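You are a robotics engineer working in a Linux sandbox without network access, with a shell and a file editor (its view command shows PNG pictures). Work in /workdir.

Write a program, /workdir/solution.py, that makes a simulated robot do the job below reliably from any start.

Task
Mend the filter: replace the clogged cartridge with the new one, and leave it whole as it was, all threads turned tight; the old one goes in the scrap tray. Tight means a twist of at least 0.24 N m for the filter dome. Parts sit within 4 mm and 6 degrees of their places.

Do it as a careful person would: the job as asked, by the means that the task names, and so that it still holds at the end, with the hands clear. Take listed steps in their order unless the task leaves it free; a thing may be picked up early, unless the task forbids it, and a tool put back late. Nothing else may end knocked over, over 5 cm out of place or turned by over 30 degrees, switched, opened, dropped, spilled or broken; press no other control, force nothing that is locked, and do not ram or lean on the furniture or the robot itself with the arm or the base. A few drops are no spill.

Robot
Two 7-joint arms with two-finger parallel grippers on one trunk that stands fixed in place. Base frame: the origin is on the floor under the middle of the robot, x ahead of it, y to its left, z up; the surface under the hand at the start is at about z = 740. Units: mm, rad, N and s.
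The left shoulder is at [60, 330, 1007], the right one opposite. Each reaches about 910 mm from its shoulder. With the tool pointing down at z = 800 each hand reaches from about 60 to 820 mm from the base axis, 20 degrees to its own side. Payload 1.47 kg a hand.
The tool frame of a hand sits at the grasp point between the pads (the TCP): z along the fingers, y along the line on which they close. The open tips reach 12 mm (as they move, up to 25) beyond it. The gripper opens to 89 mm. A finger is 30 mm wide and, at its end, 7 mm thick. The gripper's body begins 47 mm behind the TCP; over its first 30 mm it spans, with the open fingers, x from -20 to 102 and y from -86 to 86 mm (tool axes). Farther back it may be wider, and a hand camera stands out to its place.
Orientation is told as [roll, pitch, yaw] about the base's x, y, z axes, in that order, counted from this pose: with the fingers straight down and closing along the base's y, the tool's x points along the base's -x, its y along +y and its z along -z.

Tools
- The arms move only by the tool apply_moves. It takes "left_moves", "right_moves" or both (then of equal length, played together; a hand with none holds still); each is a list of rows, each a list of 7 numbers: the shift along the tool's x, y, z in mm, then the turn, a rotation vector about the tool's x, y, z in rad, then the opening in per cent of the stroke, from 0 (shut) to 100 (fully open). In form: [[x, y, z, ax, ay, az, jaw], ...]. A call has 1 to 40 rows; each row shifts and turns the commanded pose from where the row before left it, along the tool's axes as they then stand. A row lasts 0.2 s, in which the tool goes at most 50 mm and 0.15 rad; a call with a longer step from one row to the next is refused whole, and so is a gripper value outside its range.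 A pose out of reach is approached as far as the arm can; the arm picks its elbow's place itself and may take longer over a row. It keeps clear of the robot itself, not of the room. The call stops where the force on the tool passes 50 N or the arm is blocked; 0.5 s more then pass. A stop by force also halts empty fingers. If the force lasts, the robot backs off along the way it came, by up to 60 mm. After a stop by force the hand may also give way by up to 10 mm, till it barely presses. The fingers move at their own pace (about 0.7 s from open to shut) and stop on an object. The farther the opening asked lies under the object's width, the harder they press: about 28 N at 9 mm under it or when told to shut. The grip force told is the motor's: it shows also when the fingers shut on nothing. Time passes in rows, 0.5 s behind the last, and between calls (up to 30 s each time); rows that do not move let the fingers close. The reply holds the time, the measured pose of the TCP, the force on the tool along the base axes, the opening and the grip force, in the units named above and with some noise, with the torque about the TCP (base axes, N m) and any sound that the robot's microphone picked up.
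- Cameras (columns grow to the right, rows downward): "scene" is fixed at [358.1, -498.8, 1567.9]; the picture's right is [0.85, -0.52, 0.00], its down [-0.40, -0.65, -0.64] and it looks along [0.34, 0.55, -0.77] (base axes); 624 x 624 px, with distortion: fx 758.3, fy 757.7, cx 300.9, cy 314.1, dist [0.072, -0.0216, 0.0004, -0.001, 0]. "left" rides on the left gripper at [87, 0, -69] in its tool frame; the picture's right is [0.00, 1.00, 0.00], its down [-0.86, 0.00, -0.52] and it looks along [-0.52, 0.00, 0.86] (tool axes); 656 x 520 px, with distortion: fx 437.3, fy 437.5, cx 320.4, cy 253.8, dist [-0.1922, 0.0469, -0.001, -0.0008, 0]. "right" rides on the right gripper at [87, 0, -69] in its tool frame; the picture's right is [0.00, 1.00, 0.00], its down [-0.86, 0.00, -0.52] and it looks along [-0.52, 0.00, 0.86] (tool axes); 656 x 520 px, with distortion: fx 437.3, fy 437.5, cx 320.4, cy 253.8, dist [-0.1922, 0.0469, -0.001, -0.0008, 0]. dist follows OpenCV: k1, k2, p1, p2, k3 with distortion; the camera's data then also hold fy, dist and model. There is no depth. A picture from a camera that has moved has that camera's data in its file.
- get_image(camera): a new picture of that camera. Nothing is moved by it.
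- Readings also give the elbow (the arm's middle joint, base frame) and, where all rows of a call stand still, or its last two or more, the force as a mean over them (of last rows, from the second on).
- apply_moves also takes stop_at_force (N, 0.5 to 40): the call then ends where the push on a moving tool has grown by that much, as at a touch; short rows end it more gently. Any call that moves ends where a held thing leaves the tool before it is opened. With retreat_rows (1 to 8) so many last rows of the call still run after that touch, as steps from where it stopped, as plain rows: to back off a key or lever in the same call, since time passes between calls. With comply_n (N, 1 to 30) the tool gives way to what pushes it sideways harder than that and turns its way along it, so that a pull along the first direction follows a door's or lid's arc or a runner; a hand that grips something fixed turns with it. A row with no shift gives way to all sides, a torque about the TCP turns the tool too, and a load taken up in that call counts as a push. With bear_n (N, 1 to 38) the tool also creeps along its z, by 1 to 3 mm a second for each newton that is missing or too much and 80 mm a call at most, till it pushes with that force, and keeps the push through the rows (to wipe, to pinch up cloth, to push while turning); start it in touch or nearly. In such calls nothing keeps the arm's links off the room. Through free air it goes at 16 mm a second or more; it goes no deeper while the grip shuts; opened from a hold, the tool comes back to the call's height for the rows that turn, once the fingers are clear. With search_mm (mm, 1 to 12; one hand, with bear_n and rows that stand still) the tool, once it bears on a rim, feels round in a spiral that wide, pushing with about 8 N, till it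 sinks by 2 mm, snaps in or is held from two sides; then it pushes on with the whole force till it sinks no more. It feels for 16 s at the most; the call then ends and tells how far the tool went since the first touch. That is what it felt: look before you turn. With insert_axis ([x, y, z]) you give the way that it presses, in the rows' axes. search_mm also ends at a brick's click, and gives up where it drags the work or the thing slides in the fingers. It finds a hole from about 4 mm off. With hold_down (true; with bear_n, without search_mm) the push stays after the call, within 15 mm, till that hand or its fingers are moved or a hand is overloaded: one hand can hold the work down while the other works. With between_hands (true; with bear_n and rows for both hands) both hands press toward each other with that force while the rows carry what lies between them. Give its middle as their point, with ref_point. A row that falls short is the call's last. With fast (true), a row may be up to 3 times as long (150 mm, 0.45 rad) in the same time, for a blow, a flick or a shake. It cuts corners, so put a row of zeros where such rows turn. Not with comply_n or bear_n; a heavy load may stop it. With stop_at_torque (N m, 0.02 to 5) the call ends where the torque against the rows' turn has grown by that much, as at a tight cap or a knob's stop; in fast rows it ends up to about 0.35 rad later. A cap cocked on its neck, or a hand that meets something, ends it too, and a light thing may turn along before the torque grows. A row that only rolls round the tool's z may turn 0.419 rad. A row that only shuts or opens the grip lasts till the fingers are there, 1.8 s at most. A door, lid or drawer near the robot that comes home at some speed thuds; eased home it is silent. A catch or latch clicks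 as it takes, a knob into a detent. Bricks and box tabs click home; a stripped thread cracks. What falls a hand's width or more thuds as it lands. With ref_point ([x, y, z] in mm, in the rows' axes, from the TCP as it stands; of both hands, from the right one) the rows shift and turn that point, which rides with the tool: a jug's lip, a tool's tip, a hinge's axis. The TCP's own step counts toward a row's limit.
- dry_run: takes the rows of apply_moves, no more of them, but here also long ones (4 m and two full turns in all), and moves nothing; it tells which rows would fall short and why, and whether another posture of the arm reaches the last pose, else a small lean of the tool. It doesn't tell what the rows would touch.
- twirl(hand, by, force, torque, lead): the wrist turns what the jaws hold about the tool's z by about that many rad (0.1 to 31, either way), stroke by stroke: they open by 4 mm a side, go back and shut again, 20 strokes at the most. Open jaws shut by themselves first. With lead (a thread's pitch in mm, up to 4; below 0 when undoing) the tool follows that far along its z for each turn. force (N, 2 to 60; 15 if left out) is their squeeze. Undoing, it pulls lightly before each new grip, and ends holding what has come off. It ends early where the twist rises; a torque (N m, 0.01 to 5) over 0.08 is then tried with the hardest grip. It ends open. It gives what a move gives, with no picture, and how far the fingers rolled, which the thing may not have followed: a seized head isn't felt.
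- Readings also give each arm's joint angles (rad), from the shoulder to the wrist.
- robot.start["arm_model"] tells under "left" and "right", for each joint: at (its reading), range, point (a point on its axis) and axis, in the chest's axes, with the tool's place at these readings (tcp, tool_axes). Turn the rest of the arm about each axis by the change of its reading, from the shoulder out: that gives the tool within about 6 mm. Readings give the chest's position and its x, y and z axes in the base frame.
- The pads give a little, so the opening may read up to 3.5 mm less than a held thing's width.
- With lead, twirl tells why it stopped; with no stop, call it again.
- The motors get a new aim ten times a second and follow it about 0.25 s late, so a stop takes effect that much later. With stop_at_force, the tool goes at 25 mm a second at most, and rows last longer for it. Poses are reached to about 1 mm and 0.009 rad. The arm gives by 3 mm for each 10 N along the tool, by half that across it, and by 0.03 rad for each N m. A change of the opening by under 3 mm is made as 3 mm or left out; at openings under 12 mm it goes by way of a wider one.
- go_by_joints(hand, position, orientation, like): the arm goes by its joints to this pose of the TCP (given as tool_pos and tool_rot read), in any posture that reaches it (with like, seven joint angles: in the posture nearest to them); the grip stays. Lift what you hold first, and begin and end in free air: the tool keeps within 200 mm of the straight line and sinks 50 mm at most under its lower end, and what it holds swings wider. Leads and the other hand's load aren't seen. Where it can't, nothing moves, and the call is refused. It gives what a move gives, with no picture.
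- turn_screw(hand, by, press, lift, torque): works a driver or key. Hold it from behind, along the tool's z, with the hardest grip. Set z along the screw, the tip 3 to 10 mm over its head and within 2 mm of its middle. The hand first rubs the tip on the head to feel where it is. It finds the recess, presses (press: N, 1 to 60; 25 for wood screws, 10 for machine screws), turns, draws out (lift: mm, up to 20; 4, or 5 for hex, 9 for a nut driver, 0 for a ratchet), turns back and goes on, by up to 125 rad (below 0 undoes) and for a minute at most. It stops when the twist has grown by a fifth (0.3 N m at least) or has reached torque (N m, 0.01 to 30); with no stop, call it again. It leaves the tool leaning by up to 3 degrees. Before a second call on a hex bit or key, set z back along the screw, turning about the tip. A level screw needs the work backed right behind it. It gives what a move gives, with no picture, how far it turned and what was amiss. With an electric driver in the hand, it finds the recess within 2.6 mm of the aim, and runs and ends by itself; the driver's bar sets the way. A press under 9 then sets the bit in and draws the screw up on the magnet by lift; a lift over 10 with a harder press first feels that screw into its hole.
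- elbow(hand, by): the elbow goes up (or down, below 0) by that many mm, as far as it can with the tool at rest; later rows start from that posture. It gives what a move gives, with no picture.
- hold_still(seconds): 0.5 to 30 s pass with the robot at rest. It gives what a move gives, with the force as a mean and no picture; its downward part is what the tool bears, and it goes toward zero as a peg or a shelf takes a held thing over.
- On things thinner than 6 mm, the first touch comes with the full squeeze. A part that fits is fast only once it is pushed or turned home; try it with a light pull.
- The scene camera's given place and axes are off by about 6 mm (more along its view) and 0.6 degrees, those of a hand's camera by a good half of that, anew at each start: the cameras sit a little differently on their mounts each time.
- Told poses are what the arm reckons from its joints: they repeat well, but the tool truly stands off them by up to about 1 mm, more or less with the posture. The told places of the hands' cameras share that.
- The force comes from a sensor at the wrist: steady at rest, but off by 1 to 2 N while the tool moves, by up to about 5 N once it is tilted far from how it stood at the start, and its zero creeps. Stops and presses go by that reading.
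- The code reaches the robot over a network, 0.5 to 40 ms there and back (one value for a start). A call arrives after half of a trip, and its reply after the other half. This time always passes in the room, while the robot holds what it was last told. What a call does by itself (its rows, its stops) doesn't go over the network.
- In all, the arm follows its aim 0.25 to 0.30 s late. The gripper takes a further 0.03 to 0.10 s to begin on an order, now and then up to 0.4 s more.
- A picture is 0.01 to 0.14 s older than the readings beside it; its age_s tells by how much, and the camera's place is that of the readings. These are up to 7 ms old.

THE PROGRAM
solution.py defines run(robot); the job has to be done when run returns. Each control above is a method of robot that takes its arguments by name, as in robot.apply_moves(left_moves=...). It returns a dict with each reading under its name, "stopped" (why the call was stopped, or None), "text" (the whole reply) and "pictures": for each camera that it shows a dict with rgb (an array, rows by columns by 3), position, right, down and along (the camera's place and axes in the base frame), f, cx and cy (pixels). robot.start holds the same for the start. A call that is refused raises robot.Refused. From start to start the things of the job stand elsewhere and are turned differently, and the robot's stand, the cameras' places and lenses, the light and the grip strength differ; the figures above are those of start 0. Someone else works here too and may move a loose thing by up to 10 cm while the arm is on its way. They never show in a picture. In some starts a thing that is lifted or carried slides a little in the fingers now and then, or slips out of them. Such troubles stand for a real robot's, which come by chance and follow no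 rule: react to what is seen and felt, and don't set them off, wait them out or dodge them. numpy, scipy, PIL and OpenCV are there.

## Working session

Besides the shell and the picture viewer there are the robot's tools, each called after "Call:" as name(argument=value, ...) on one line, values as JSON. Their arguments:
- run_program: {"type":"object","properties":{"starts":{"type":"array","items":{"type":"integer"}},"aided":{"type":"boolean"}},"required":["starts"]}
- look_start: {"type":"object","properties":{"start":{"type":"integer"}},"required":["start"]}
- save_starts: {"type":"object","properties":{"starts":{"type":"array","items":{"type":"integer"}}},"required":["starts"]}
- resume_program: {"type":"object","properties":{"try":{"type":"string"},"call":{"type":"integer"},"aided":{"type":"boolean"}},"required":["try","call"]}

Start 0 reads:
t: 0.0
left_tool_pos: [413.5, 208.4, 1037.0]
left_tool_rot: [-0.002, 0.0, 0.0]
left_wrist_force: [0.0, 0.0, 0.0]
left_ft_torque: [0.0, 0.01, 0.0]
left_finger_gap: 88.8
left_grasp_force: 0.1
left_joint angles: [0.663, -0.374, -0.281, 2.196, -0.105, 1.307, -2.714]
left_elbow: [21.8, 379.0, 1297.9]
right_tool_pos: [362.6, -147.6, 1130.8]
right_tool_rot: [0.002, -0.002, 0.0]
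right_wrist_force: [-0.1, 0.0, -0.1]
right_ft_torque: [0.0, -0.02, 0.0]
right_finger_gap: 88.8
right_grasp_force: 0.1
right_joint angles: [1.122, -0.449, -0.424, 1.957, -0.18, 1.597, -2.41]
right_elbow: [42.8, -415.1, 1291.8]
chest position: [-0.1, 0.0, 1007.1]
chest axes: [[1.0, 0.0, 0.0], [0.0, 1.0, 0.0], [0.0, 0.0, 1.0]]
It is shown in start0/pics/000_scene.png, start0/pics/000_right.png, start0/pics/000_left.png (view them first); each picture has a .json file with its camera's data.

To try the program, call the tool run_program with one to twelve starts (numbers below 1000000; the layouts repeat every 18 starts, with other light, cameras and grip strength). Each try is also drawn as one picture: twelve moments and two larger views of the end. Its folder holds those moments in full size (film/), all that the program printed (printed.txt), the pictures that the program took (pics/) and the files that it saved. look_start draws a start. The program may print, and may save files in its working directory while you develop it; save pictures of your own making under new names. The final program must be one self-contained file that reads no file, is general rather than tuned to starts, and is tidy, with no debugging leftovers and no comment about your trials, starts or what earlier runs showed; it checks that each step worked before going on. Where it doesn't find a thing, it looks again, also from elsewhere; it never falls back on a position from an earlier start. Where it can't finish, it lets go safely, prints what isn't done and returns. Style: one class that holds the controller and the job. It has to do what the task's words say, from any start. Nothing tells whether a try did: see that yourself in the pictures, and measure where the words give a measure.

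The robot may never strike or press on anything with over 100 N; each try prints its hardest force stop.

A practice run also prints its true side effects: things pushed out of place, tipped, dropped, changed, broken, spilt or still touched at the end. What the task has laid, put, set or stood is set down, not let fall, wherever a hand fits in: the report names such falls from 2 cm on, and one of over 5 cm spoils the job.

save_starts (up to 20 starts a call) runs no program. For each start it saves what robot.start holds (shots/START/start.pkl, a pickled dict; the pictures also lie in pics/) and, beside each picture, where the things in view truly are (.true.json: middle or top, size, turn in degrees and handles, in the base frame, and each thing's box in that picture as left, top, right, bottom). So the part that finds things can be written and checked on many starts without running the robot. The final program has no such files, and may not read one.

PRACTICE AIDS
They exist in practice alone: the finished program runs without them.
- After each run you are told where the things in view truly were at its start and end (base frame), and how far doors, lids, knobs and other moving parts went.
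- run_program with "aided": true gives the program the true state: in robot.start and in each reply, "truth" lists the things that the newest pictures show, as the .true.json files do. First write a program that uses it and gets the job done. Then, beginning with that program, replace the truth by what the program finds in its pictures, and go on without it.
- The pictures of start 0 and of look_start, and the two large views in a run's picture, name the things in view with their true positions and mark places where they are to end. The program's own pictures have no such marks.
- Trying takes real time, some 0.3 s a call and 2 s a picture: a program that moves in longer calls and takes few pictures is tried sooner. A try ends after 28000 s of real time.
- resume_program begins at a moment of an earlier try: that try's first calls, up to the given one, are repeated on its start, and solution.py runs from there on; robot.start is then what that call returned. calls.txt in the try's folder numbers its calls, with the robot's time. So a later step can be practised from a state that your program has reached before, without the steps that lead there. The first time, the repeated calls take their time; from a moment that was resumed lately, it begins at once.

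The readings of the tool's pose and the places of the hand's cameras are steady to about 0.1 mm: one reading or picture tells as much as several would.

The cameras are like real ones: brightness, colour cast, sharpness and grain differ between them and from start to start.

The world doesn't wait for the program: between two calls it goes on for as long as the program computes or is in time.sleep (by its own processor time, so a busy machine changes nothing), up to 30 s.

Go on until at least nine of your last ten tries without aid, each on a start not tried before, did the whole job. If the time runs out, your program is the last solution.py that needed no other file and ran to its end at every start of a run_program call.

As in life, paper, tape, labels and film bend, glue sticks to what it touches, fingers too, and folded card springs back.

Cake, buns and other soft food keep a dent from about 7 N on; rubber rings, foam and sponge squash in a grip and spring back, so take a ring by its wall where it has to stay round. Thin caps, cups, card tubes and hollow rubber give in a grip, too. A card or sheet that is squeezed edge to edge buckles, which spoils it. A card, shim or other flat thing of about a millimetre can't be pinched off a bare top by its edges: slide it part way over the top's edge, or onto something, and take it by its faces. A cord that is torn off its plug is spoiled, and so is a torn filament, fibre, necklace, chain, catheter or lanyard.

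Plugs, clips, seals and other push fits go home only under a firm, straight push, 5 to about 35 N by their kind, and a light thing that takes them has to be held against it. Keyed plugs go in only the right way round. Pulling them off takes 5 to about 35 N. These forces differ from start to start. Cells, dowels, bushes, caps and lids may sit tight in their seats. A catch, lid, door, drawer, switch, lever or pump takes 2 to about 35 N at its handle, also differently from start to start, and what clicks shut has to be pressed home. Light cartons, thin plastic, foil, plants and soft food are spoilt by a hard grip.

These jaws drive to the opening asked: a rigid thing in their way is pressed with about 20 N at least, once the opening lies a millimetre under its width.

```bash
cd /workdir; ls -laR . | head -50; cat start0/pics/*.json; nproc; free -g; python3 -c "import cv2, scipy, numpy; print(cv2.__version__, scipy.__version__, numpy.__version__)"; pip list 2>/dev/null
```

```text
.:
total 16
drwxr-xr-x  4 agent agent 4096 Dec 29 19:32 .
drwxr-xr-x 22 root  root  4096 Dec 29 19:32 ..
drwxr-xr-x  2 agent agent 4096 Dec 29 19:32 pics
drwxr-xr-x  3 agent agent 4096 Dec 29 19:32 start0

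./pics:
total 8
drwxr-xr-x 2 agent agent 4096 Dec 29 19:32 .
drwxr-xr-x 4 agent agent 4096 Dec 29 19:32 ..

./start0:
total 12
drwxr-xr-x 3 agent agent 4096 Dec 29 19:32 .
drwxr-xr-x 4 agent agent 4096 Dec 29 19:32 ..
drwxr-xr-x 2 agent agent 4096 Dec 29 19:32 pics

./start0/pics:
total 1332
drwxr-xr-x 2 agent agent   4096 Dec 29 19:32 .
drwxr-xr-x 3 agent agent   4096 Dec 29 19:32 ..
-rw-r--r-- 1 agent agent    274 Jan  1  1970 000_left.json
-rw-r--r-- 1 agent agent 366816 Jan  1  1970 000_left.png
-rw-r--r-- 1 agent agent    272 Jan  1  1970 000_right.json
-rw-r--r-- 1 agent agent 442399 Jan  1  1970 000_right.png
-rw-r--r-- 1 agent agent    273 Jan  1  1970 000_scene.json
-rw-r--r-- 1 agent agent 525555 Jan  1  1970 000_scene.png
{"position": [327.1, 208.5, 1106.1], "right": [-0.0003, 1.0, -0.0013], "down": [0.8561, 0.0009, 0.5167], "along": [0.5167, -0.0009, -0.8561], "f": 437.3, "cx": 320.4, "cy": 253.8, "fy": 437.5, "dist": [-0.1922, 0.0469, -0.001, -0.0008, 0], "model": "radial", "age_s": 0.055}{"position": [276.3, -146.6, 1199.8], "right": [-0.0002, 1.0, 0.0005], "down": [0.8554, -0.0001, 0.518], "along": [0.518, 0.0006, -0.8554], "f": 437.3, "cx": 320.4, "cy": 253.8, "fy": 437.5, "dist": [-0.1922, 0.0469, -0.001, -0.0008, 0], "model": "radial", "age_s": 0.054}{"position": [358.1, -498.8, 1567.9], "right": [0.8525, -0.5228, 0.0], "down": [-0.3999, -0.6521, -0.6441], "along": [0.3367, 0.5491, -0.765], "f": 758.3, "cx": 300.9, "cy": 314.1, "fy": 757.7, "dist": [0.072, -0.0216, 0.0004, -0.001, 0], "model": "radial", "age_s": 0.114}2
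               total        used        free      shared  buff/cache   available
Mem:               3           0           3           0           0           3
Swap:              0           0           0
4.12.0 1.16.1 2.3.5
```

View /workdir/start0/pics/000_scene.png

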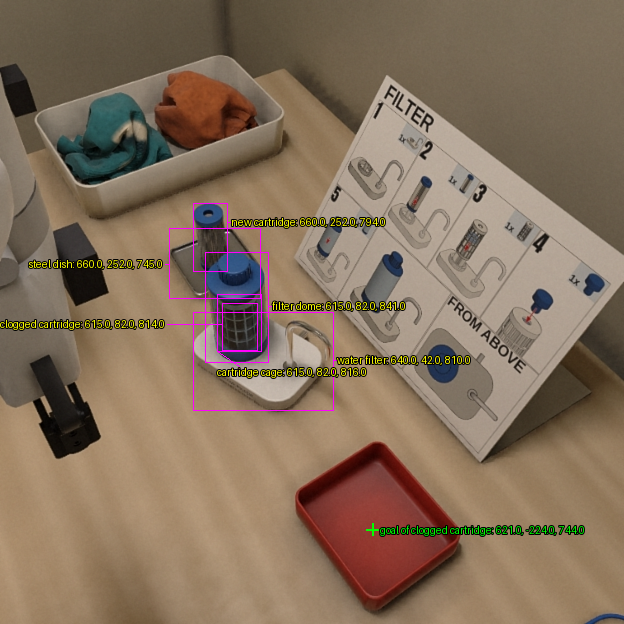

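View /workdir/start0/pics/000_right.png

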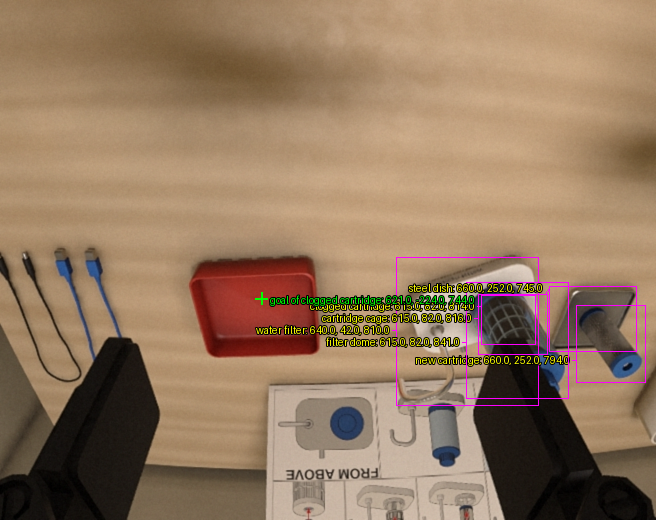

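View /workdir/start0/pics/000_left.png

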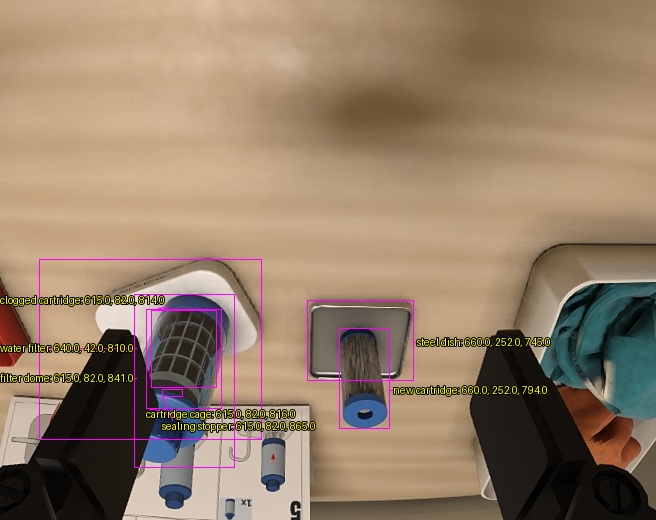

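Call:
save_starts(starts=[0,1,2,3,4,5,6,7,8,9,10,11,12,13,14,15,16,17])

```text
shots/0: start.pkl, pics/000_scene.true.json, pics/000_right.true.json, pics/000_left.true.json
shots/1: start.pkl, pics/000_scene.true.json, pics/000_right.true.json, pics/000_left.true.json
shots/2: start.pkl, pics/000_scene.true.json, pics/000_right.true.json, pics/000_left.true.json
shots/3: start.pkl, pics/000_scene.true.json, pics/000_right.true.json, pics/000_left.true.json
shots/4: start.pkl, pics/000_scene.true.json, pics/000_right.true.json, pics/000_left.true.json
shots/5: start.pkl, pics/000_scene.true.json, pics/000_right.true.json, pics/000_left.true.json
shots/6: start.pkl, pics/000_scene.true.json, pics/000_right.true.json, pics/000_left.true.json
shots/7: start.pkl, pics/000_scene.true.json, pics/000_right.true.json, pics/000_left.true.json
shots/8: start.pkl, pics/000_scene.true.json, pics/000_right.true.json, pics/000_left.true.json
shots/9: start.pkl, pics/000_scene.true.json, pics/000_right.true.json, pics/000_left.true.json
shots/10: start.pkl, pics/000_scene.true.json, pics/000_right.true.json, pics/000_left.true.json
shots/11: start.pkl, pics/000_scene.true.json, pics/000_right.true.json, pics/000_left.true.json
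shots/12: start.pkl, pics/000_scene.true.json, pics/000_right.true.json, pics/000_left.true.json
shots/13: start.pkl, pics/000_scene.true.json, pics/000_right.true.json, pics/000_left.true.json
shots/14: start.pkl, pics/000_scene.true.json, pics/000_right.true.json, pics/000_left.true.json
shots/15: start.pkl, pics/000_scene.true.json, pics/000_right.true.json, pics/000_left.true.json
shots/16: start.pkl, pics/000_scene.true.json, pics/000_right.true.json, pics/000_left.true.json
shots/17: start.pkl, pics/000_scene.true.json, pics/000_right.true.json, pics/000_left.true.json
```

```bash
cd /workdir; ls shots/0 shots/0/pics; cat shots/0/pics/000_scene.true.json; echo; cat shots/0/pics/000_left.true.json; python3 -c "
import pickle
s=pickle.load(open('shots/0/start.pkl','rb'))
for k,v in s.items():
    if k=='pictures':
        for c,p in v.items(): print(c,{a:(b if a!='rgb' else b.shape) for a,b in p.items()})
    else: print(k,repr(v))
"
```

```text
shots/0:
pics
start.pkl

shots/0/pics:
000_left.json
000_left.png
000_left.true.json
000_right.json
000_right.png
000_right.true.json
000_scene.json
000_scene.png
000_scene.true.json
{"time_s": 0.0, "things": [{"name": "water filter", "centre": [640.0, 42.0, 810.0], "size": [202.0, 127.0, 141.0], "yaw": -69.0, "tilt": 0, "foot_top_z": [740.0, 881.0], "box": [193, 312, 333, 410]}, {"name": "new cartridge", "centre": [660.0, 252.0, 794.0], "size": [42.0, 40.0, 100.0], "yaw": 88.0, "tilt": 0, "foot_top_z": [744.0, 844.0], "box": [193, 203, 227, 271]}, {"name": "cartridge cage", "centre": [615.0, 82.0, 816.0], "size": [51.0, 51.0, 101.0], "yaw": -69.0, "tilt": 0, "foot_top_z": [766.0, 867.0], "box": [217, 294, 261, 351]}, {"name": "sealing stopper", "centre": [615.0, 82.0, 865.0], "size": [28.0, 28.0, 28.0], "yaw": -69.0, "tilt":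 0, "foot_top_z": [851.0, 879.0]}, {"name": "filter dome", "centre": [615.0, 82.0, 841.0], "size": [72.0, 72.0, 153.0], "yaw": -69.0, "tilt": 0, "foot_top_z": [764.0, 917.0], "box": [205, 252, 268, 362]}, {"name": "clogged cartridge", "centre": [615.0, 82.0, 814.0], "size": [42.0, 40.0, 100.0], "yaw": -69.0, "tilt": 0, "foot_top_z": [764.0, 864.0], "box": [222, 303, 257, 350]}, {"name": "scrap", "top": [621.0, -224.0, 744.0], "size": [144.0, 124.0], "yaw": -87.0}, {"name": "steel dish", "centre": [660.0, 252.0, 745.0], "size": [110.0, 110.0, 10.0], "yaw": -92.0, "tilt": 0, "foot_top_z": [740.0, 750.0], "box": [169, 228, 260, 298]}]}
{"time_s": 0.0, "things": [{"name": "water filter", "centre": [640.0, 42.0, 810.0], "size": [202.0, 127.0, 141.0], "yaw": -69.0, "tilt": 0, "foot_top_z": [740.0, 881.0], "box": [39, 259, 261, 439]}, {"name": "new cartridge", "centre": [660.0, 252.0, 794.0], "size": [42.0, 40.0, 100.0], "yaw": 88.0, "tilt": 0, "foot_top_z": [744.0, 844.0], "box": [339, 328, 389, 428]}, {"name": "cartridge cage", "centre": [615.0, 82.0, 816.0], "size": [51.0, 51.0, 101.0], "yaw": -69.0, "tilt": 0, "foot_top_z": [766.0, 867.0], "box": [146, 309, 221, 408]}, {"name": "sealing stopper", "centre": [615.0, 82.0, 865.0], "size": [28.0, 28.0, 28.0], "yaw": -69.0, "tilt": 0, "foot_top_z": [851.0, 879.0], "box": [162, 389, 182, 396]}, {"name": "filter dome", "centre": [615.0, 82.0, 841.0], "size": [72.0, 72.0, 153.0], "yaw": -69.0, "tilt": 0, "foot_top_z": [764.0, 917.0], "box": [134, 294, 234, 467]}, {"name": "clogged cartridge", "centre": [615.0, 82.0, 814.0], "size": [42.0, 40.0, 100.0], "yaw": -69.0, "tilt": 0, "foot_top_z": [764.0, 864.0], "box": [151, 310, 216, 387]}, {"name": "scrap", "top": [621.0, -224.0, 744.0], "size": [144.0, 124.0], "yaw": -87.0}, {"name":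 "steel dish", "centre": [660.0, 252.0, 745.0], "size": [110.0, 110.0, 10.0], "yaw": -92.0, "tilt": 0, "foot_top_z": [740.0, 750.0], "box": [307, 300, 413, 380]}]}stopped None
text 't: 0.0\nleft_tool_pos: [413.5, 208.4, 1037.0]\nleft_tool_rot: [-0.002, 0.0, 0.0]\nleft_wrist_force: [0.0, 0.0, 0.0]\nleft_ft_torque: [0.0, 0.01, 0.0]\nleft_finger_gap: 88.8\nleft_grasp_force: 0.1\nleft_joint angles: [0.663, -0.374, -0.281, 2.196, -0.105, 1.307, -2.714]\nleft_elbow: [21.8, 379.0, 1297.9]\nright_tool_pos: [362.6, -147.6, 1130.8]\nright_tool_rot: [0.002, -0.002, 0.0]\nright_wrist_force: [-0.1, 0.0, -0.1]\nright_ft_torque: [0.0, -0.02, 0.0]\nright_finger_gap: 88.8\nright_grasp_force: 0.1\nright_joint angles: [1.122, -0.449, -0.424, 1.957, -0.18, 1.597, -2.41]\nright_elbow: [42.8, -415.1, 1291.8]\nchest position: [-0.1, 0.0, 1007.1]\nchest axes: [[1.0, 0.0, 0.0], [0.0, 1.0, 0.0], [0.0, 0.0, 1.0]]'
t 0.0
left_tool_pos [413.5, 208.4, 1037.0]
left_tool_rot [-0.002, 0.0, 0.0]
left_wrist_force [0.0, 0.0, 0.0]
left_ft_torque [0.0, 0.01, 0.0]
left_finger_gap 88.8
left_grasp_force 0.1
left_joint angles [0.663, -0.374, -0.281, 2.196, -0.105, 1.307, -2.714]
left_elbow [21.8, 379.0, 1297.9]
right_tool_pos [362.6, -147.6, 1130.8]
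right_tool_rot [0.002, -0.002, 0.0]
right_wrist_force [-0.1, 0.0, -0.1]
right_ft_torque [0.0, -0.02, 0.0]
right_finger_gap 88.8
right_grasp_force 0.1
right_joint angles [1.122, -0.449, -0.424, 1.957, -0.18, 1.597, -2.41]
right_elbow [42.8, -415.1, 1291.8]
chest position [-0.1, 0.0, 1007.1]
chest axes [[1.0, 0.0, 0.0], [0.0, 1.0, 0.0], [0.0, 0.0, 1.0]]
scene {'position': array([ 358.1, -498.8, 1567.9]), 'right': array([ 0.8525, -0.5228,  0.    ]), 'down': array([-0.3999, -0.6521, -0.6441]), 'along': array([ 0.3367,  0.5491, -0.765 ]), 'f': 758.3, 'cx': 300.9, 'cy': 314.1, 'fy': 757.7, 'dist': array([ 0.072 , -0.0216,  0.0004, -0.001 ,  0.    ]), 'model': 'radial', 'age_s': 0.114, 'rgb': (624, 624, 3)}
right {'position': array([ 276.3, -146.6, 1199.8]), 'right': array([-2.e-04,  1.e+00,  5.e-04]), 'down': array([ 8.554e-01, -1.000e-04,  5.180e-01]), 'along': array([ 5.180e-01,  6.000e-04, -8.554e-01]), 'f': 437.3, 'cx': 320.4, 'cy': 253.8, 'fy': 437.5, 'dist': array([-0.1922,  0.0469, -0.001 , -0.0008,  0.    ]), 'model': 'radial', 'age_s': 0.054, 'rgb': (520, 656, 3)}
left {'position': array([ 327.1,  208.5, 1106.1]), 'right': array([-3.0e-04,  1.0e+00, -1.3e-03]), 'down': array([0.8561, 0.0009, 0.5167]), 'along': array([ 0.5167, -0.0009, -0.8561]), 'f': 437.3, 'cx': 320.4, 'cy': 253.8, 'fy': 437.5, 'dist': array([-0.1922,  0.0469, -0.001 , -0.0008,  0.    ]), 'model': 'radial', 'age_s': 0.055, 'rgb': (520, 656, 3)}
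arm_model {'left': {'at': [0.66392, -0.37402, -0.28135, 2.1958, -0.10472, 1.3069, -2.71311], 'range': [[-3.05433, 3.05433], [-2.02458, 2.05949], [-3.05433, 3.05433], [-0.05236, 3.15905], [-3.05433, 3.05433], [-1.65806, 3.10669], [-3.05433, 3.05433]], 'point': [[60.0, 330.0, 0.0], [60.0, 330.0, 0.0], [-24.3, 396.0, 272.7], [21.6, 378.5, 291.2], [344.1, 240.2, 276.6], [344.1, 240.2, 276.6], [413.3, 208.5, 179.7]], 'axis': [[0.0, 0.0, -1.0], [0.6163, 0.7875, 0.0], [0.2878, -0.2252, -0.9309], [0.3885, 0.9159, -0.1015], [-0.8783, 0.4013, 0.2599], [0.4155, 0.9096, -0.0005], [-0.0007, 0.0009, 1.0]], 'slides': [False, False, False, False, False, False, False], 'tcp': [413.4, 208.4, 29.9], 'tool_axes': [[-1.0, 0.0, -0.0007], [0.0, 1.0, -0.0009], [0.0007, -0.0009, -1.0]]}, 'right': {'at': [1.12155, -0.44925, -0.42377, 1.95686, -0.18029, 1.59628, -2.411], 'range': [[-3.05433, 3.05433], [-2.02458, 2.05949], [-3.05433, 3.05433], [-0.05236, 3.15905], [-3.05433, 3.05433], [-1.65806, 3.10669], [-3.05433, 3.05433]], 'point': [[60.0, -330.0, 0.0], [60.0, -330.0, 0.0], [4.7, -444.6, 263.9], [42.9, -415.1, 284.7], [305.6, -198.4, 370.4], [305.6, -198.4, 370.4], [362.4, -147.6, 273.5]], 'axis': [[0.0, 0.0, 1.0], [-0.9008, 0.4343, 0.0], [-0.1886, -0.3911, 0.9008], [-0.6602, 0.7296, 0.1786], [0.7445, 0.667, 0.0275], [-0.6673, 0.7448, -0.0006], [0.002, 0.0009, -1.0]], 'slides': [False, False, False, False, False, False, False], 'tcp': [362.7, -147.5, 123.7], 'tool_axes': [[-1.0, 0.0, -0.002], [0.0, 1.0, 0.0009], [0.002, 0.0009, -1.0]]}}
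```

```bash
cd /workdir; mkdir -p v; python3 -c "
import cv2,numpy as np
for j in range(2):
    ims=[cv2.imread(f'shots/{i}/pics/000_scene.png') for i in range(9*j,9*j+9)]
    print([im.shape for im in ims])
    ims=[cv2.resize(im,(624,624)) for im in ims]
    cv2.imwrite(f'v/sc{j}.png',np.vstack([np.hstack(ims[3*r:3*r+3]) for r in range(3)]))
"
```

```text
[(624, 624, 3), (624, 624, 3), (624, 624, 3), (624, 624, 3), (624, 624, 3), (624, 624, 3), (624, 624, 3), (624, 624, 3), (624, 624, 3)]
[(624, 624, 3), (624, 624, 3), (624, 624, 3), (624, 624, 3), (624, 624, 3), (624, 624, 3), (624, 624, 3), (624, 624, 3), (624, 624, 3)]
```

View /workdir/v/sc0.png

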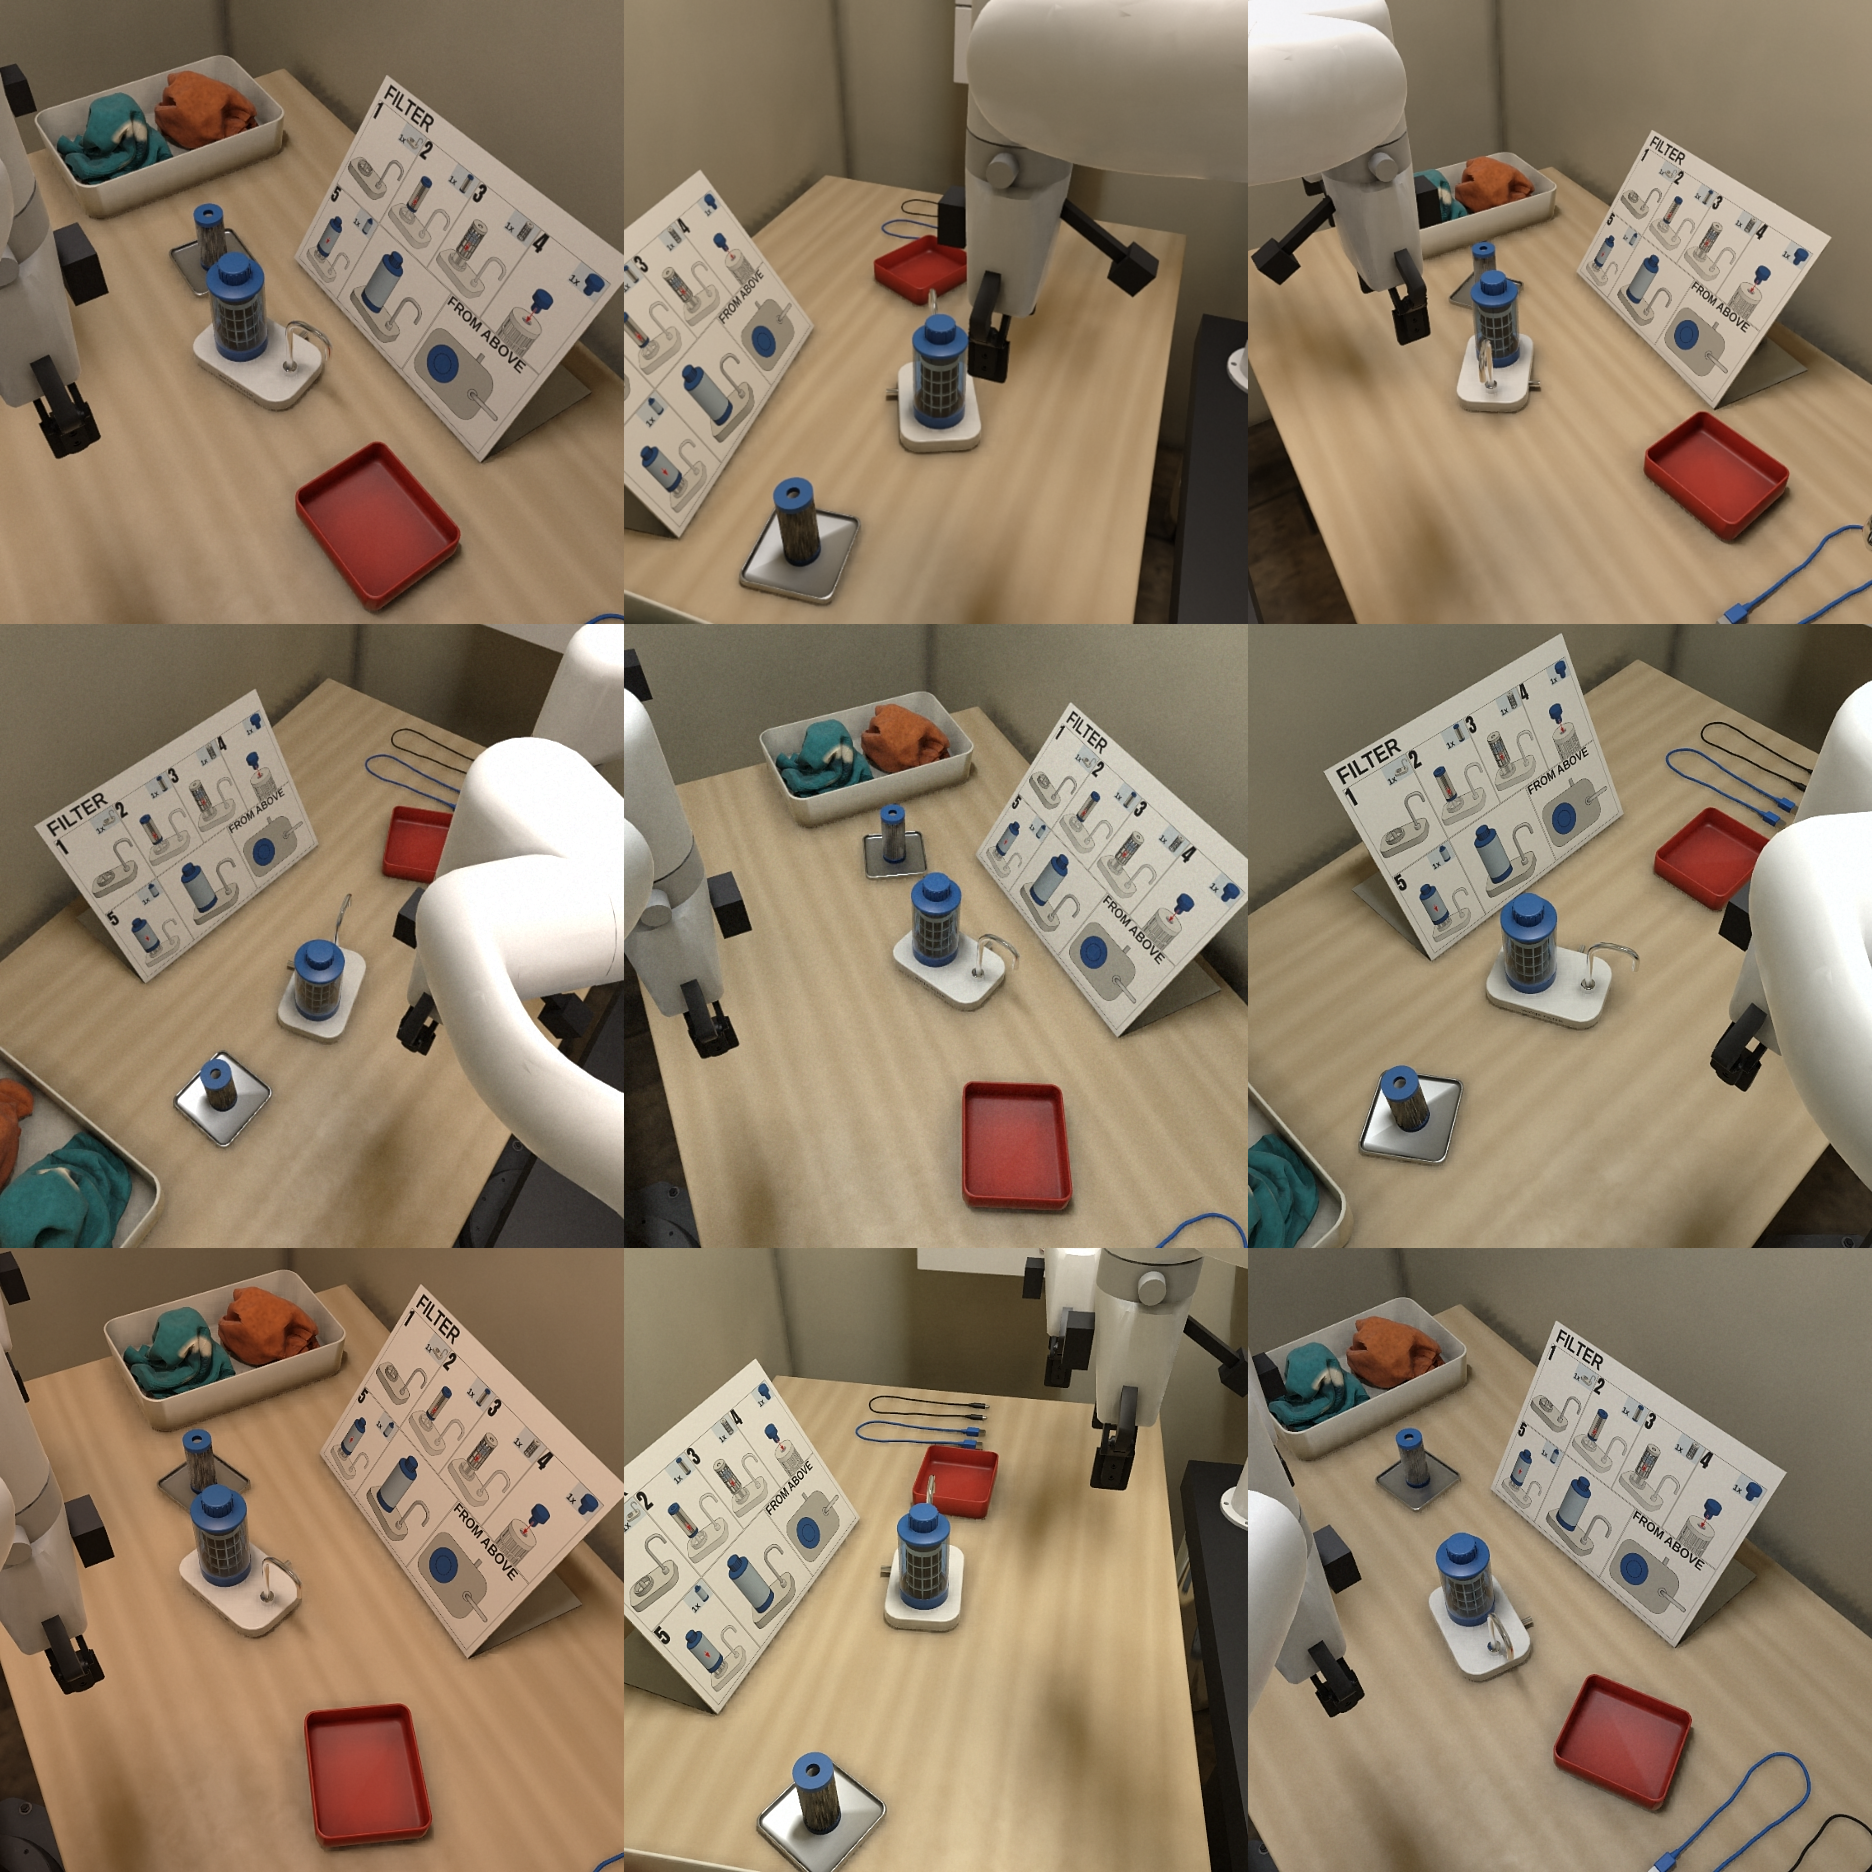

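View /workdir/v/sc1.png

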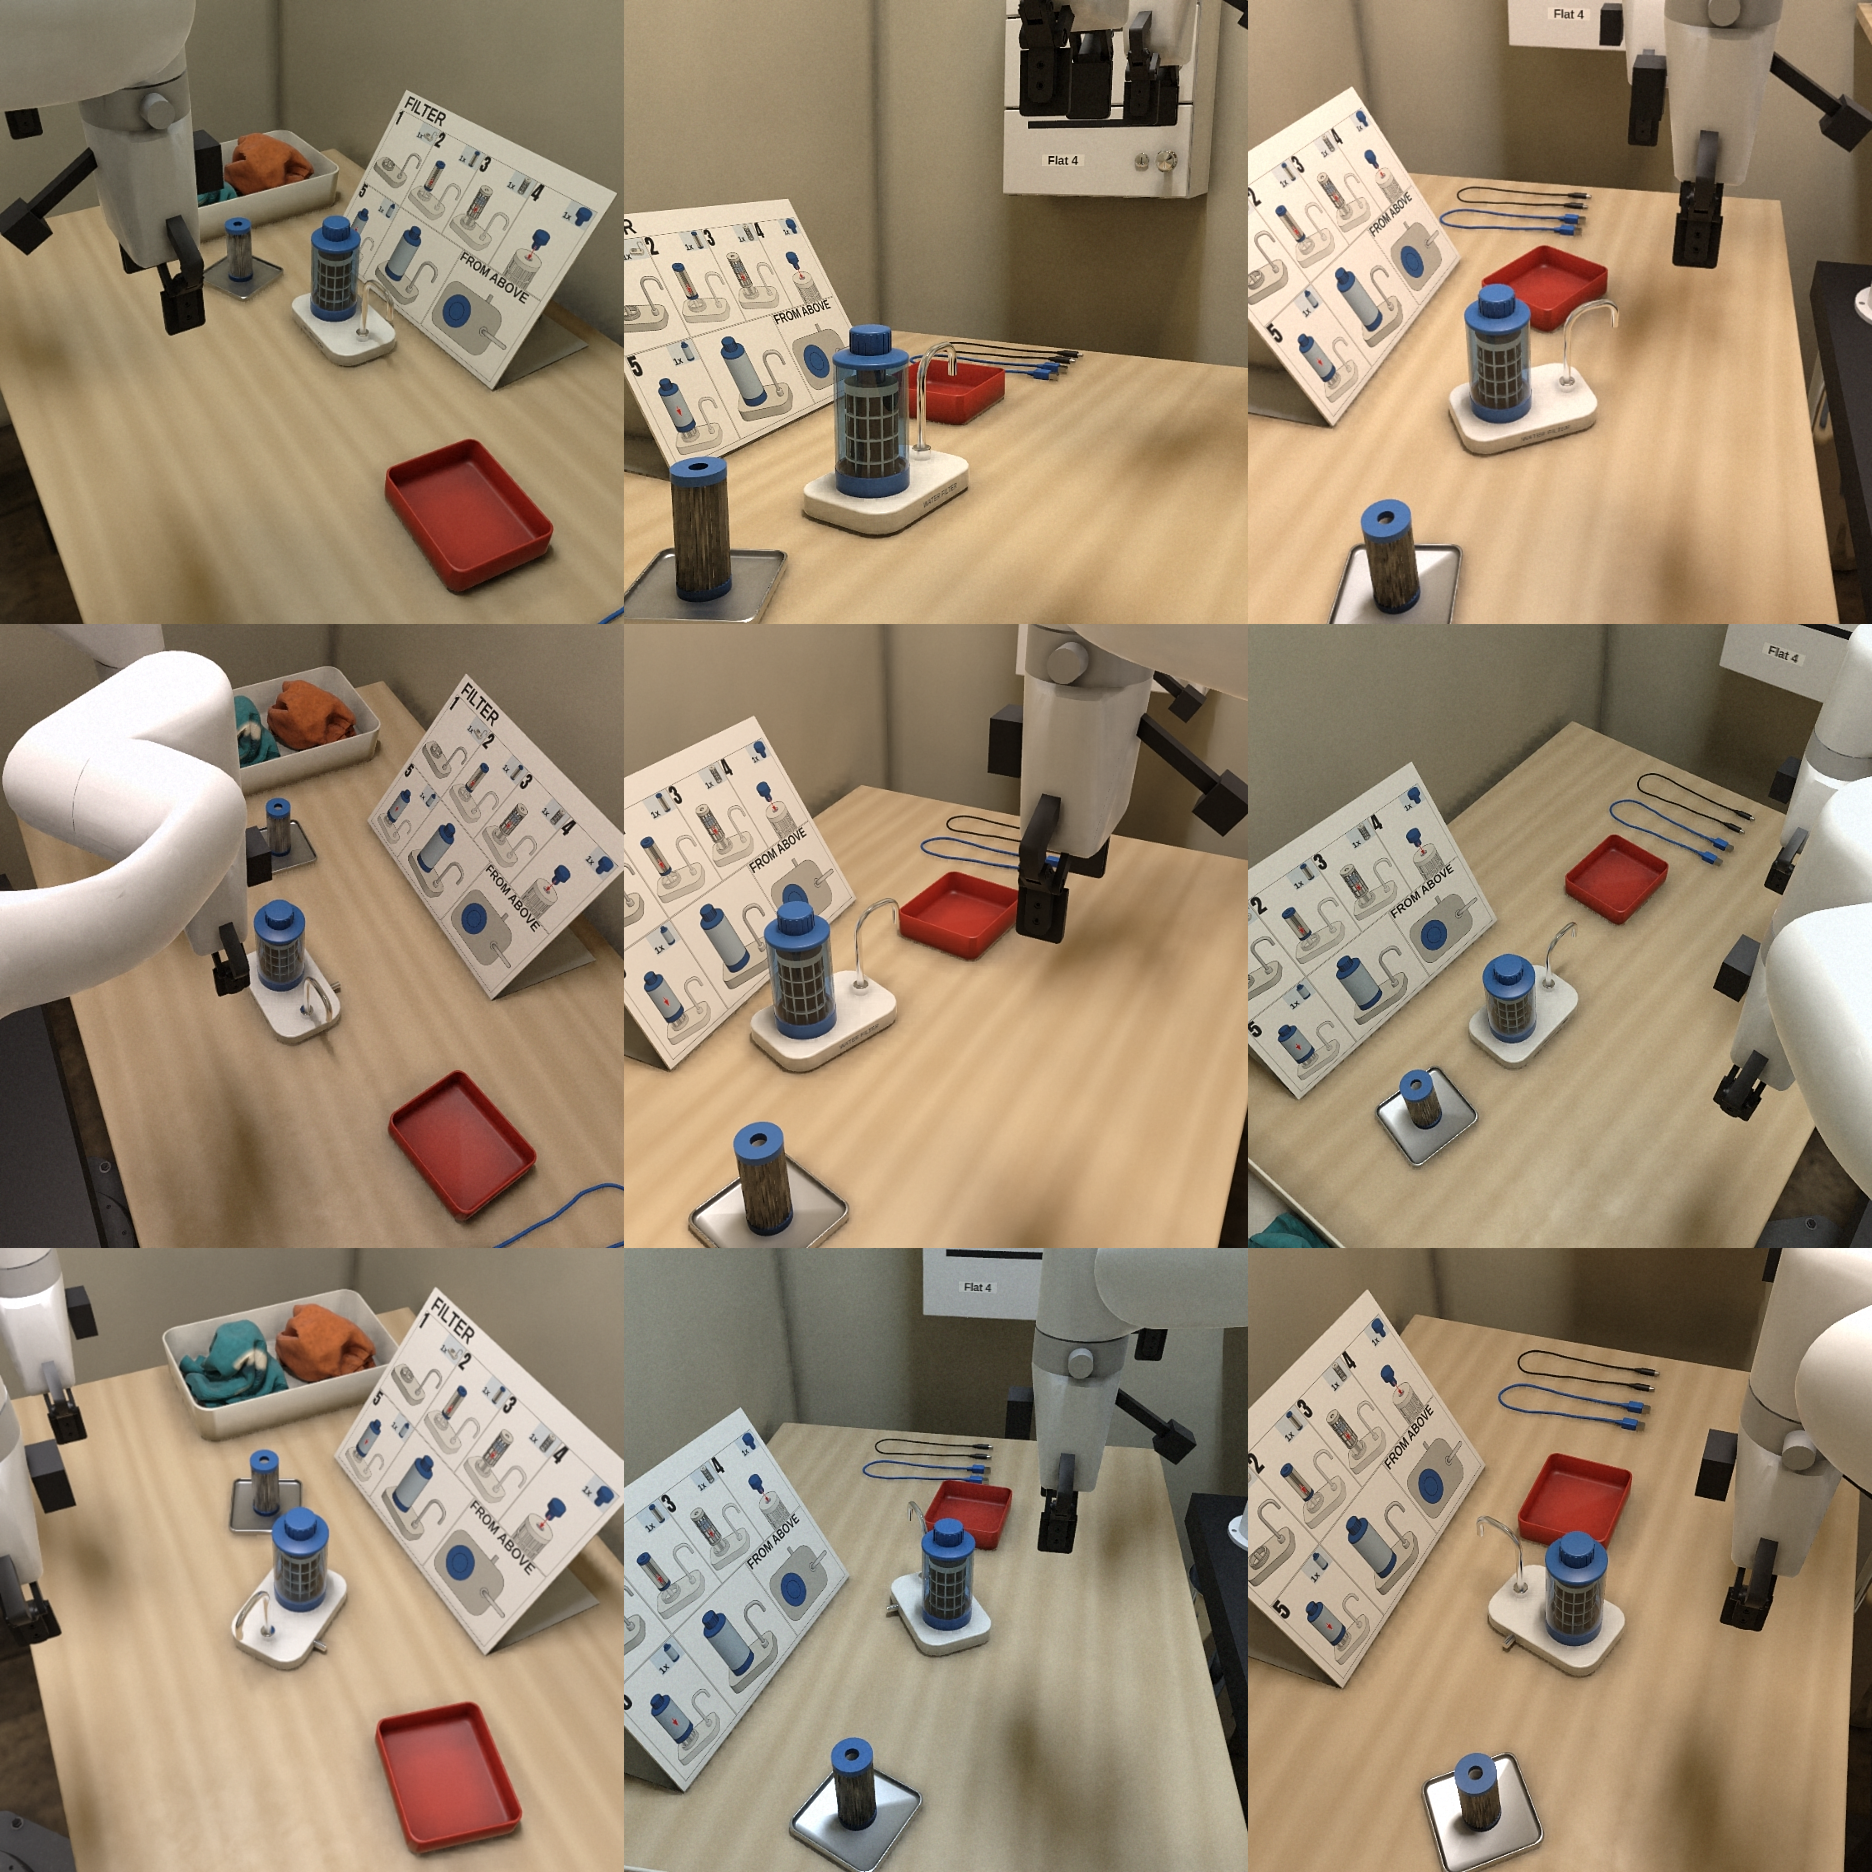

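```bash
cd /workdir; python3 -c "
import json,pickle
for i in range(18):
    T={}
    for c in ['scene','left','right']:
        for t in json.load(open(f'shots/{i}/pics/000_{c}.true.json'))['things']: T[t['name']]=t
    s=pickle.load(open(f'shots/{i}/start.pkl','rb'))
    print('---',i,s['left_tool_pos'],s['right_tool_pos'],s['pictures']['scene']['position'],s['chest position'], s['pictures']['left']['f'])
    for n,t in sorted(T.items()): print('  ',n[:14].ljust(14),*[int(v) for v in t.get('centre',t.get('top'))],'|',*[int(v) for v in t['size']],'|',t['yaw'],t.get('foot_top_z',''))
" > v/truth.txt; head -60 v/truth.txt
```

```text
--- 0 [413.5, 208.4, 1037.0] [362.6, -147.6, 1130.8] [ 358.1 -498.8 1567.9] [-0.1, 0.0, 1007.1] 437.3
   cartridge cage 615 82 816 | 51 51 101 | -69.0 [766.0, 867.0]
   clogged cartri 615 82 814 | 42 40 100 | -69.0 [764.0, 864.0]
   filter dome    615 82 841 | 72 72 153 | -69.0 [764.0, 917.0]
   new cartridge  660 252 794 | 42 40 100 | 88.0 [744.0, 844.0]
   scrap          621 -224 744 | 144 124 | -87.0 
   sealing stoppe 615 82 865 | 28 28 28 | -69.0 [851.0, 879.0]
   steel dish     660 252 745 | 110 110 10 | -92.0 [740.0, 750.0]
   water filter   640 42 810 | 202 127 141 | -69.0 [740.0, 881.0]
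--- 1 [367.6, 133.9, 1077.1] [436.4, -233.0, 1075.6] [ 261.9  593.3 1436. ] [0.1, 0.1, 1007.0] 437.3
   cartridge cage 493 -61 816 | 51 51 101 | -65.0 [766.0, 867.0]
   clogged cartri 493 -61 814 | 42 40 100 | -65.0 [764.0, 864.0]
   filter dome    493 -61 841 | 72 72 153 | -65.0 [764.0, 917.0]
   new cartridge  569 188 794 | 42 40 100 | 96.0 [744.0, 844.0]
   scrap          644 -402 744 | 144 124 | -115.0 
   scrap tray     644 -402 760 | 150 130 40 | -115.0 [740.0, 780.0]
   steel dish     569 188 745 | 110 110 10 | -84.0 [740.0, 750.0]
   water filter   520 -99 810 | 202 127 141 | -65.0 [740.0, 881.0]
--- 2 [408.7, 218.1, 1058.9] [384.4, -75.1, 1085.2] [ 232.7 -599.8 1477.3] [-0.3, 0.1, 1007.0] 437.3
   cartridge cage 597 128 816 | 51 51 101 | -126.0 [766.0, 867.0]
   clogged cartri 597 128 814 | 42 40 100 | -126.0 [764.0, 864.0]
   filter dome    597 128 841 | 72 72 153 | -126.0 [764.0, 917.0]
   new cartridge  672 311 794 | 42 40 100 | 123.0 [744.0, 844.0]
   scrap          729 -235 744 | 144 124 | -82.0 
   steel dish     672 311 745 | 110 110 10 | -57.0 [740.0, 750.0]
   water filter   577 86 810 | 202 127 141 | -126.0 [740.0, 881.0]
--- 3 [355.0, 165.0, 1119.2] [380.8, -91.9, 1057.4] [ 310.5  450.2 1632.1] [-0.1, 0.1, 1007.1] 437.3
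   cartridge cage 545 83 816 | 51 51 101 | -75.0 [766.0, 867.0]
   clogged cartri 545 83 814 | 42 40 100 | -75.0 [764.0, 864.0]
   filter dome    545 83 841 | 72 72 153 | -75.0 [764.0, 917.0]
   new cartridge  571 286 794 | 42 40 100 | 86.0 [744.0, 844.0]
   scrap          577 -300 744 | 144 124 | -66.0 
   scrap tray     577 -300 760 | 150 130 40 | -66.0 [740.0, 780.0]
   water filter   565 40 810 | 202 127 141 | -75.0 [740.0, 881.0]
--- 4 [356.1, 162.4, 1135.7] [363.3, -147.1, 1111.7] [ 397.7 -525.4 1606.1] [-0.1, 0.1, 1007.1] 437.3
   cartridge cage 687 61 816 | 51 51 101 | -64.0 [766.0, 867.0]
   clogged cartri 687 61 814 | 42 40 100 | -64.0 [764.0, 864.0]
   filter dome    687 61 841 | 72 72 153 | -64.0 [764.0, 917.0]
   new cartridge  718 298 794 | 42 40 100 | 72.0 [744.0, 844.0]
   scrap          645 -262 744 | 144 124 | -117.0 
   water filter   715 23 810 | 202 127 141 | -64.0 [740.0, 881.0]
--- 5 [344.8, 186.3, 1132.5] [377.7, -106.3, 1109.8] [ 275.4  486.9 1624.7] [-0.1, -0.2, 1006.9] 437.3
   cartridge cage 682 113 816 | 51 51 101 | -154.0 [766.0, 867.0]
   clogged cartri 682 113 814 | 42 40 100 | -154.0 [764.0, 864.0]
   filter dome    682 113 841 | 72 72 153 | -154.0 [764.0, 917.0]
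   new cartridge  647 359 794 | 42 40 100 | 125.0 [744.0, 844.0]
   scrap          629 -239 744 | 144 124 | -89.0 
   water filter   644 86 810 | 202 127 141 | -154.0 [740.0, 881.0]
--- 6 [397.3, 237.3, 1056.1] [360.9, -151.1, 1100.6] [ 382.9 -509.  1623.5] [-0.1, 0.0, 1007.0] 437.3
   cartridge cage 575 73 816 | 51 51 101 | -71.0 [766.0, 867.0]
   clogged cartri 575 73 814 | 42 40 100 | -71.0 [764.0, 864.0]
   filter dome    575 73 841 | 72 72 153 | -71.0 [764.0, 917.0]
   new cartridge  612 245 794 | 42 40 100 | 109.0 [744.0, 844.0]
   scrap          600 -272 744 | 144 124 | -112.0 
   scrap tray     600 -272 760 | 150 130 40 | -112.0 [740.0, 780.0]
   steel dish     612 245 745 | 110 110 10 | -71.0 [740.0, 750.0]
   water filter   598 32 810 | 202 127 141 | -71.0 [740.0, 881.0]
--- 7 [375.7, 110.0, 1129.8] [427.5, -178.4, 1066.2] [ 444.7  678.2 1498.4] [-0.0, 0.1, 1007.0] 437.3Traceback (most recent call last):
  File "<string>", line 9, in <module>
    for n,t in sorted(T.items()): print('  ',n[:14].ljust(14),*[int(v) for v in t.get('centre',t.get('top'))],'|',*[int(v) for v in t['size']],'|',t['yaw'],t.get('foot_top_z',''))
                                                                                                                                    ~^^^^^^^^
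KeyError: 'size'
```

```bash
cd /workdir; python3 -c "
import json,pickle
for i in range(18):
    T={}
    for c in ['scene','left','right']:
        for t in json.load(open(f'shots/{i}/pics/000_{c}.true.json'))['things']: T[t['name']]=t
    s=pickle.load(open(f'shots/{i}/start.pkl','rb'))
    f=lambda n:([int(v) for v in T[n].get('centre',T[n].get('top'))[:2]],T[n].get('yaw')) if n in T else None
    print(i,'dome',f('filter dome'),'new',f('new cartridge'),'scrap',f('scrap'),[round(v) for v in s['left_tool_pos']],[round(v) for v in s['right_tool_pos']], s['pictures']['left']['f'], T['filter dome']['foot_top_z'])
    for n,t in T.items():
        if 'size' not in t: print(t)
"
python3 -c "
import cv2,numpy as np
a=cv2.imread('shots/10/pics/000_scene.png')[300:560,150:380]
b=cv2.imread('shots/0/pics/000_scene.png')[70:470,280:624]
a=cv2.resize(a,None,fx=4,fy=4,interpolation=cv2.INTER_CUBIC)
b=cv2.resize(b,None,fx=2.6,fy=2.6,interpolation=cv2.INTER_CUBIC)
cv2.imwrite('v/a.png',np.hstack([a,b]))
"
```

```text
0 dome ([615, 82], -69.0) new ([660, 252], 88.0) scrap ([621, -224], -87.0) [414, 208, 1037] [363, -148, 1131] 437.3 [764.0, 917.0]
1 dome ([493, -61], -65.0) new ([569, 188], 96.0) scrap ([644, -402], -115.0) [368, 134, 1077] [436, -233, 1076] 437.3 [764.0, 917.0]
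2 dome ([597, 128], -126.0) new ([672, 311], 123.0) scrap ([729, -235], -82.0) [409, 218, 1059] [384, -75, 1085] 437.3 [764.0, 917.0]
3 dome ([545, 83], -75.0) new ([571, 286], 86.0) scrap ([577, -300], -66.0) [355, 165, 1119] [381, -92, 1057] 437.3 [764.0, 917.0]
4 dome ([687, 61], -64.0) new ([718, 298], 72.0) scrap ([645, -262], -117.0) [356, 162, 1136] [363, -147, 1112] 437.3 [764.0, 917.0]
5 dome ([682, 113], -154.0) new ([647, 359], 125.0) scrap ([629, -239], -89.0) [345, 186, 1132] [378, -106, 1110] 437.3 [764.0, 917.0]
6 dome ([575, 73], -71.0) new ([612, 245], 109.0) scrap ([600, -272], -112.0) [397, 237, 1056] [361, -151, 1101] 437.3 [764.0, 917.0]
7 dome ([578, -19], -85.0) new ([630, 330], 61.0) scrap ([573, -300], -92.0) [376, 110, 1130] [428, -178, 1066] 437.3 [764.0, 917.0]
{'name': 'bottom letter boxes door', 'centre': [547.0, -606.0, 1070.0], 'handles': [[430.0, -576.0, 1058.0]], 'moves': 'turns', 'axis': [0.0, 0.0, -1.0], 'pivot': [698.0, -600.0, 1070.0], 'now': 0.0, 'shut_open': [0.0, 105.0]}
8 dome ([589, -3], -101.0) new ([673, 279], 100.0) scrap ([627, -296], -63.0) [432, 165, 1037] [352, -171, 1123] 437.3 [764.0, 917.0]
9 dome ([735, 220], -91.0) new ([662, 399], 113.0) scrap ([664, -172], -95.0) [358, 294, 1127] [389, -49, 1091] 437.3 [764.0, 917.0]
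10 dome ([568, 70], -98.0) new ([608, 265], 112.0) scrap ([648, -257], -91.0) [354, 167, 1114] [364, -145, 1114] 437.3 [764.0, 917.0]
11 dome ([564, 1], -148.0) new ([600, 260], 99.0) scrap ([564, -277], -118.0) [365, 142, 1088] [428, -177, 1055] 437.3 [764.0, 917.0]
12 dome ([512, 73], -86.0) new ([617, 331], 88.0) scrap ([623, -263], -79.0) [409, 217, 1064] [381, -91, 1123] 437.3 [764.0, 917.0]
13 dome ([692, 162], -111.0) new ([579, 395], 74.0) scrap ([627, -145], -97.0) [367, 282, 1088] [453, -93, 1031] 437.3 [764.0, 917.0]
{'name': 'bottom letter boxes door', 'centre': [547.0, -506.0, 1070.0], 'handles': [[430.0, -476.0, 1058.0]], 'moves': 'turns', 'axis': [0.0, 0.0, -1.0], 'pivot': [698.0, -500.0, 1070.0], 'now': 0.0, 'shut_open': [0.0, 105.0]}
14 dome ([686, 114], -94.0) new ([697, 292], 78.0) scrap ([722, -229], -93.0) [355, 164, 1120] [438, -148, 1053] 437.3 [764.0, 917.0]
{'name': 'bottom letter boxes door', 'centre': [597.0, -556.0, 1070.0], 'handles': [[480.0, -526.0, 1058.0]], 'moves': 'turns', 'axis': [0.0, 0.0, -1.0], 'pivot': [748.0, -550.0, 1070.0], 'now': 0.0, 'shut_open': [0.0, 105.0]}
15 dome ([666, 32], -142.0) new ([683, 214], 67.0) scrap ([726, -272], -99.0) [436, 154, 1069] [370, -128, 1136] 437.3 [764.0, 917.0]
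16 dome ([566, -18], -58.0) new ([619, 299], 67.0) scrap ([565, -295], -97.0) [440, 142, 1053] [341, -193, 1115] 437.3 [764.0, 917.0]
17 dome ([549, -22], -19.0) new ([582, 233], 127.0) scrap ([601, -227], -94.0) [377, 105, 1082] [364, -142, 1112] 437.3 [764.0, 917.0]
```

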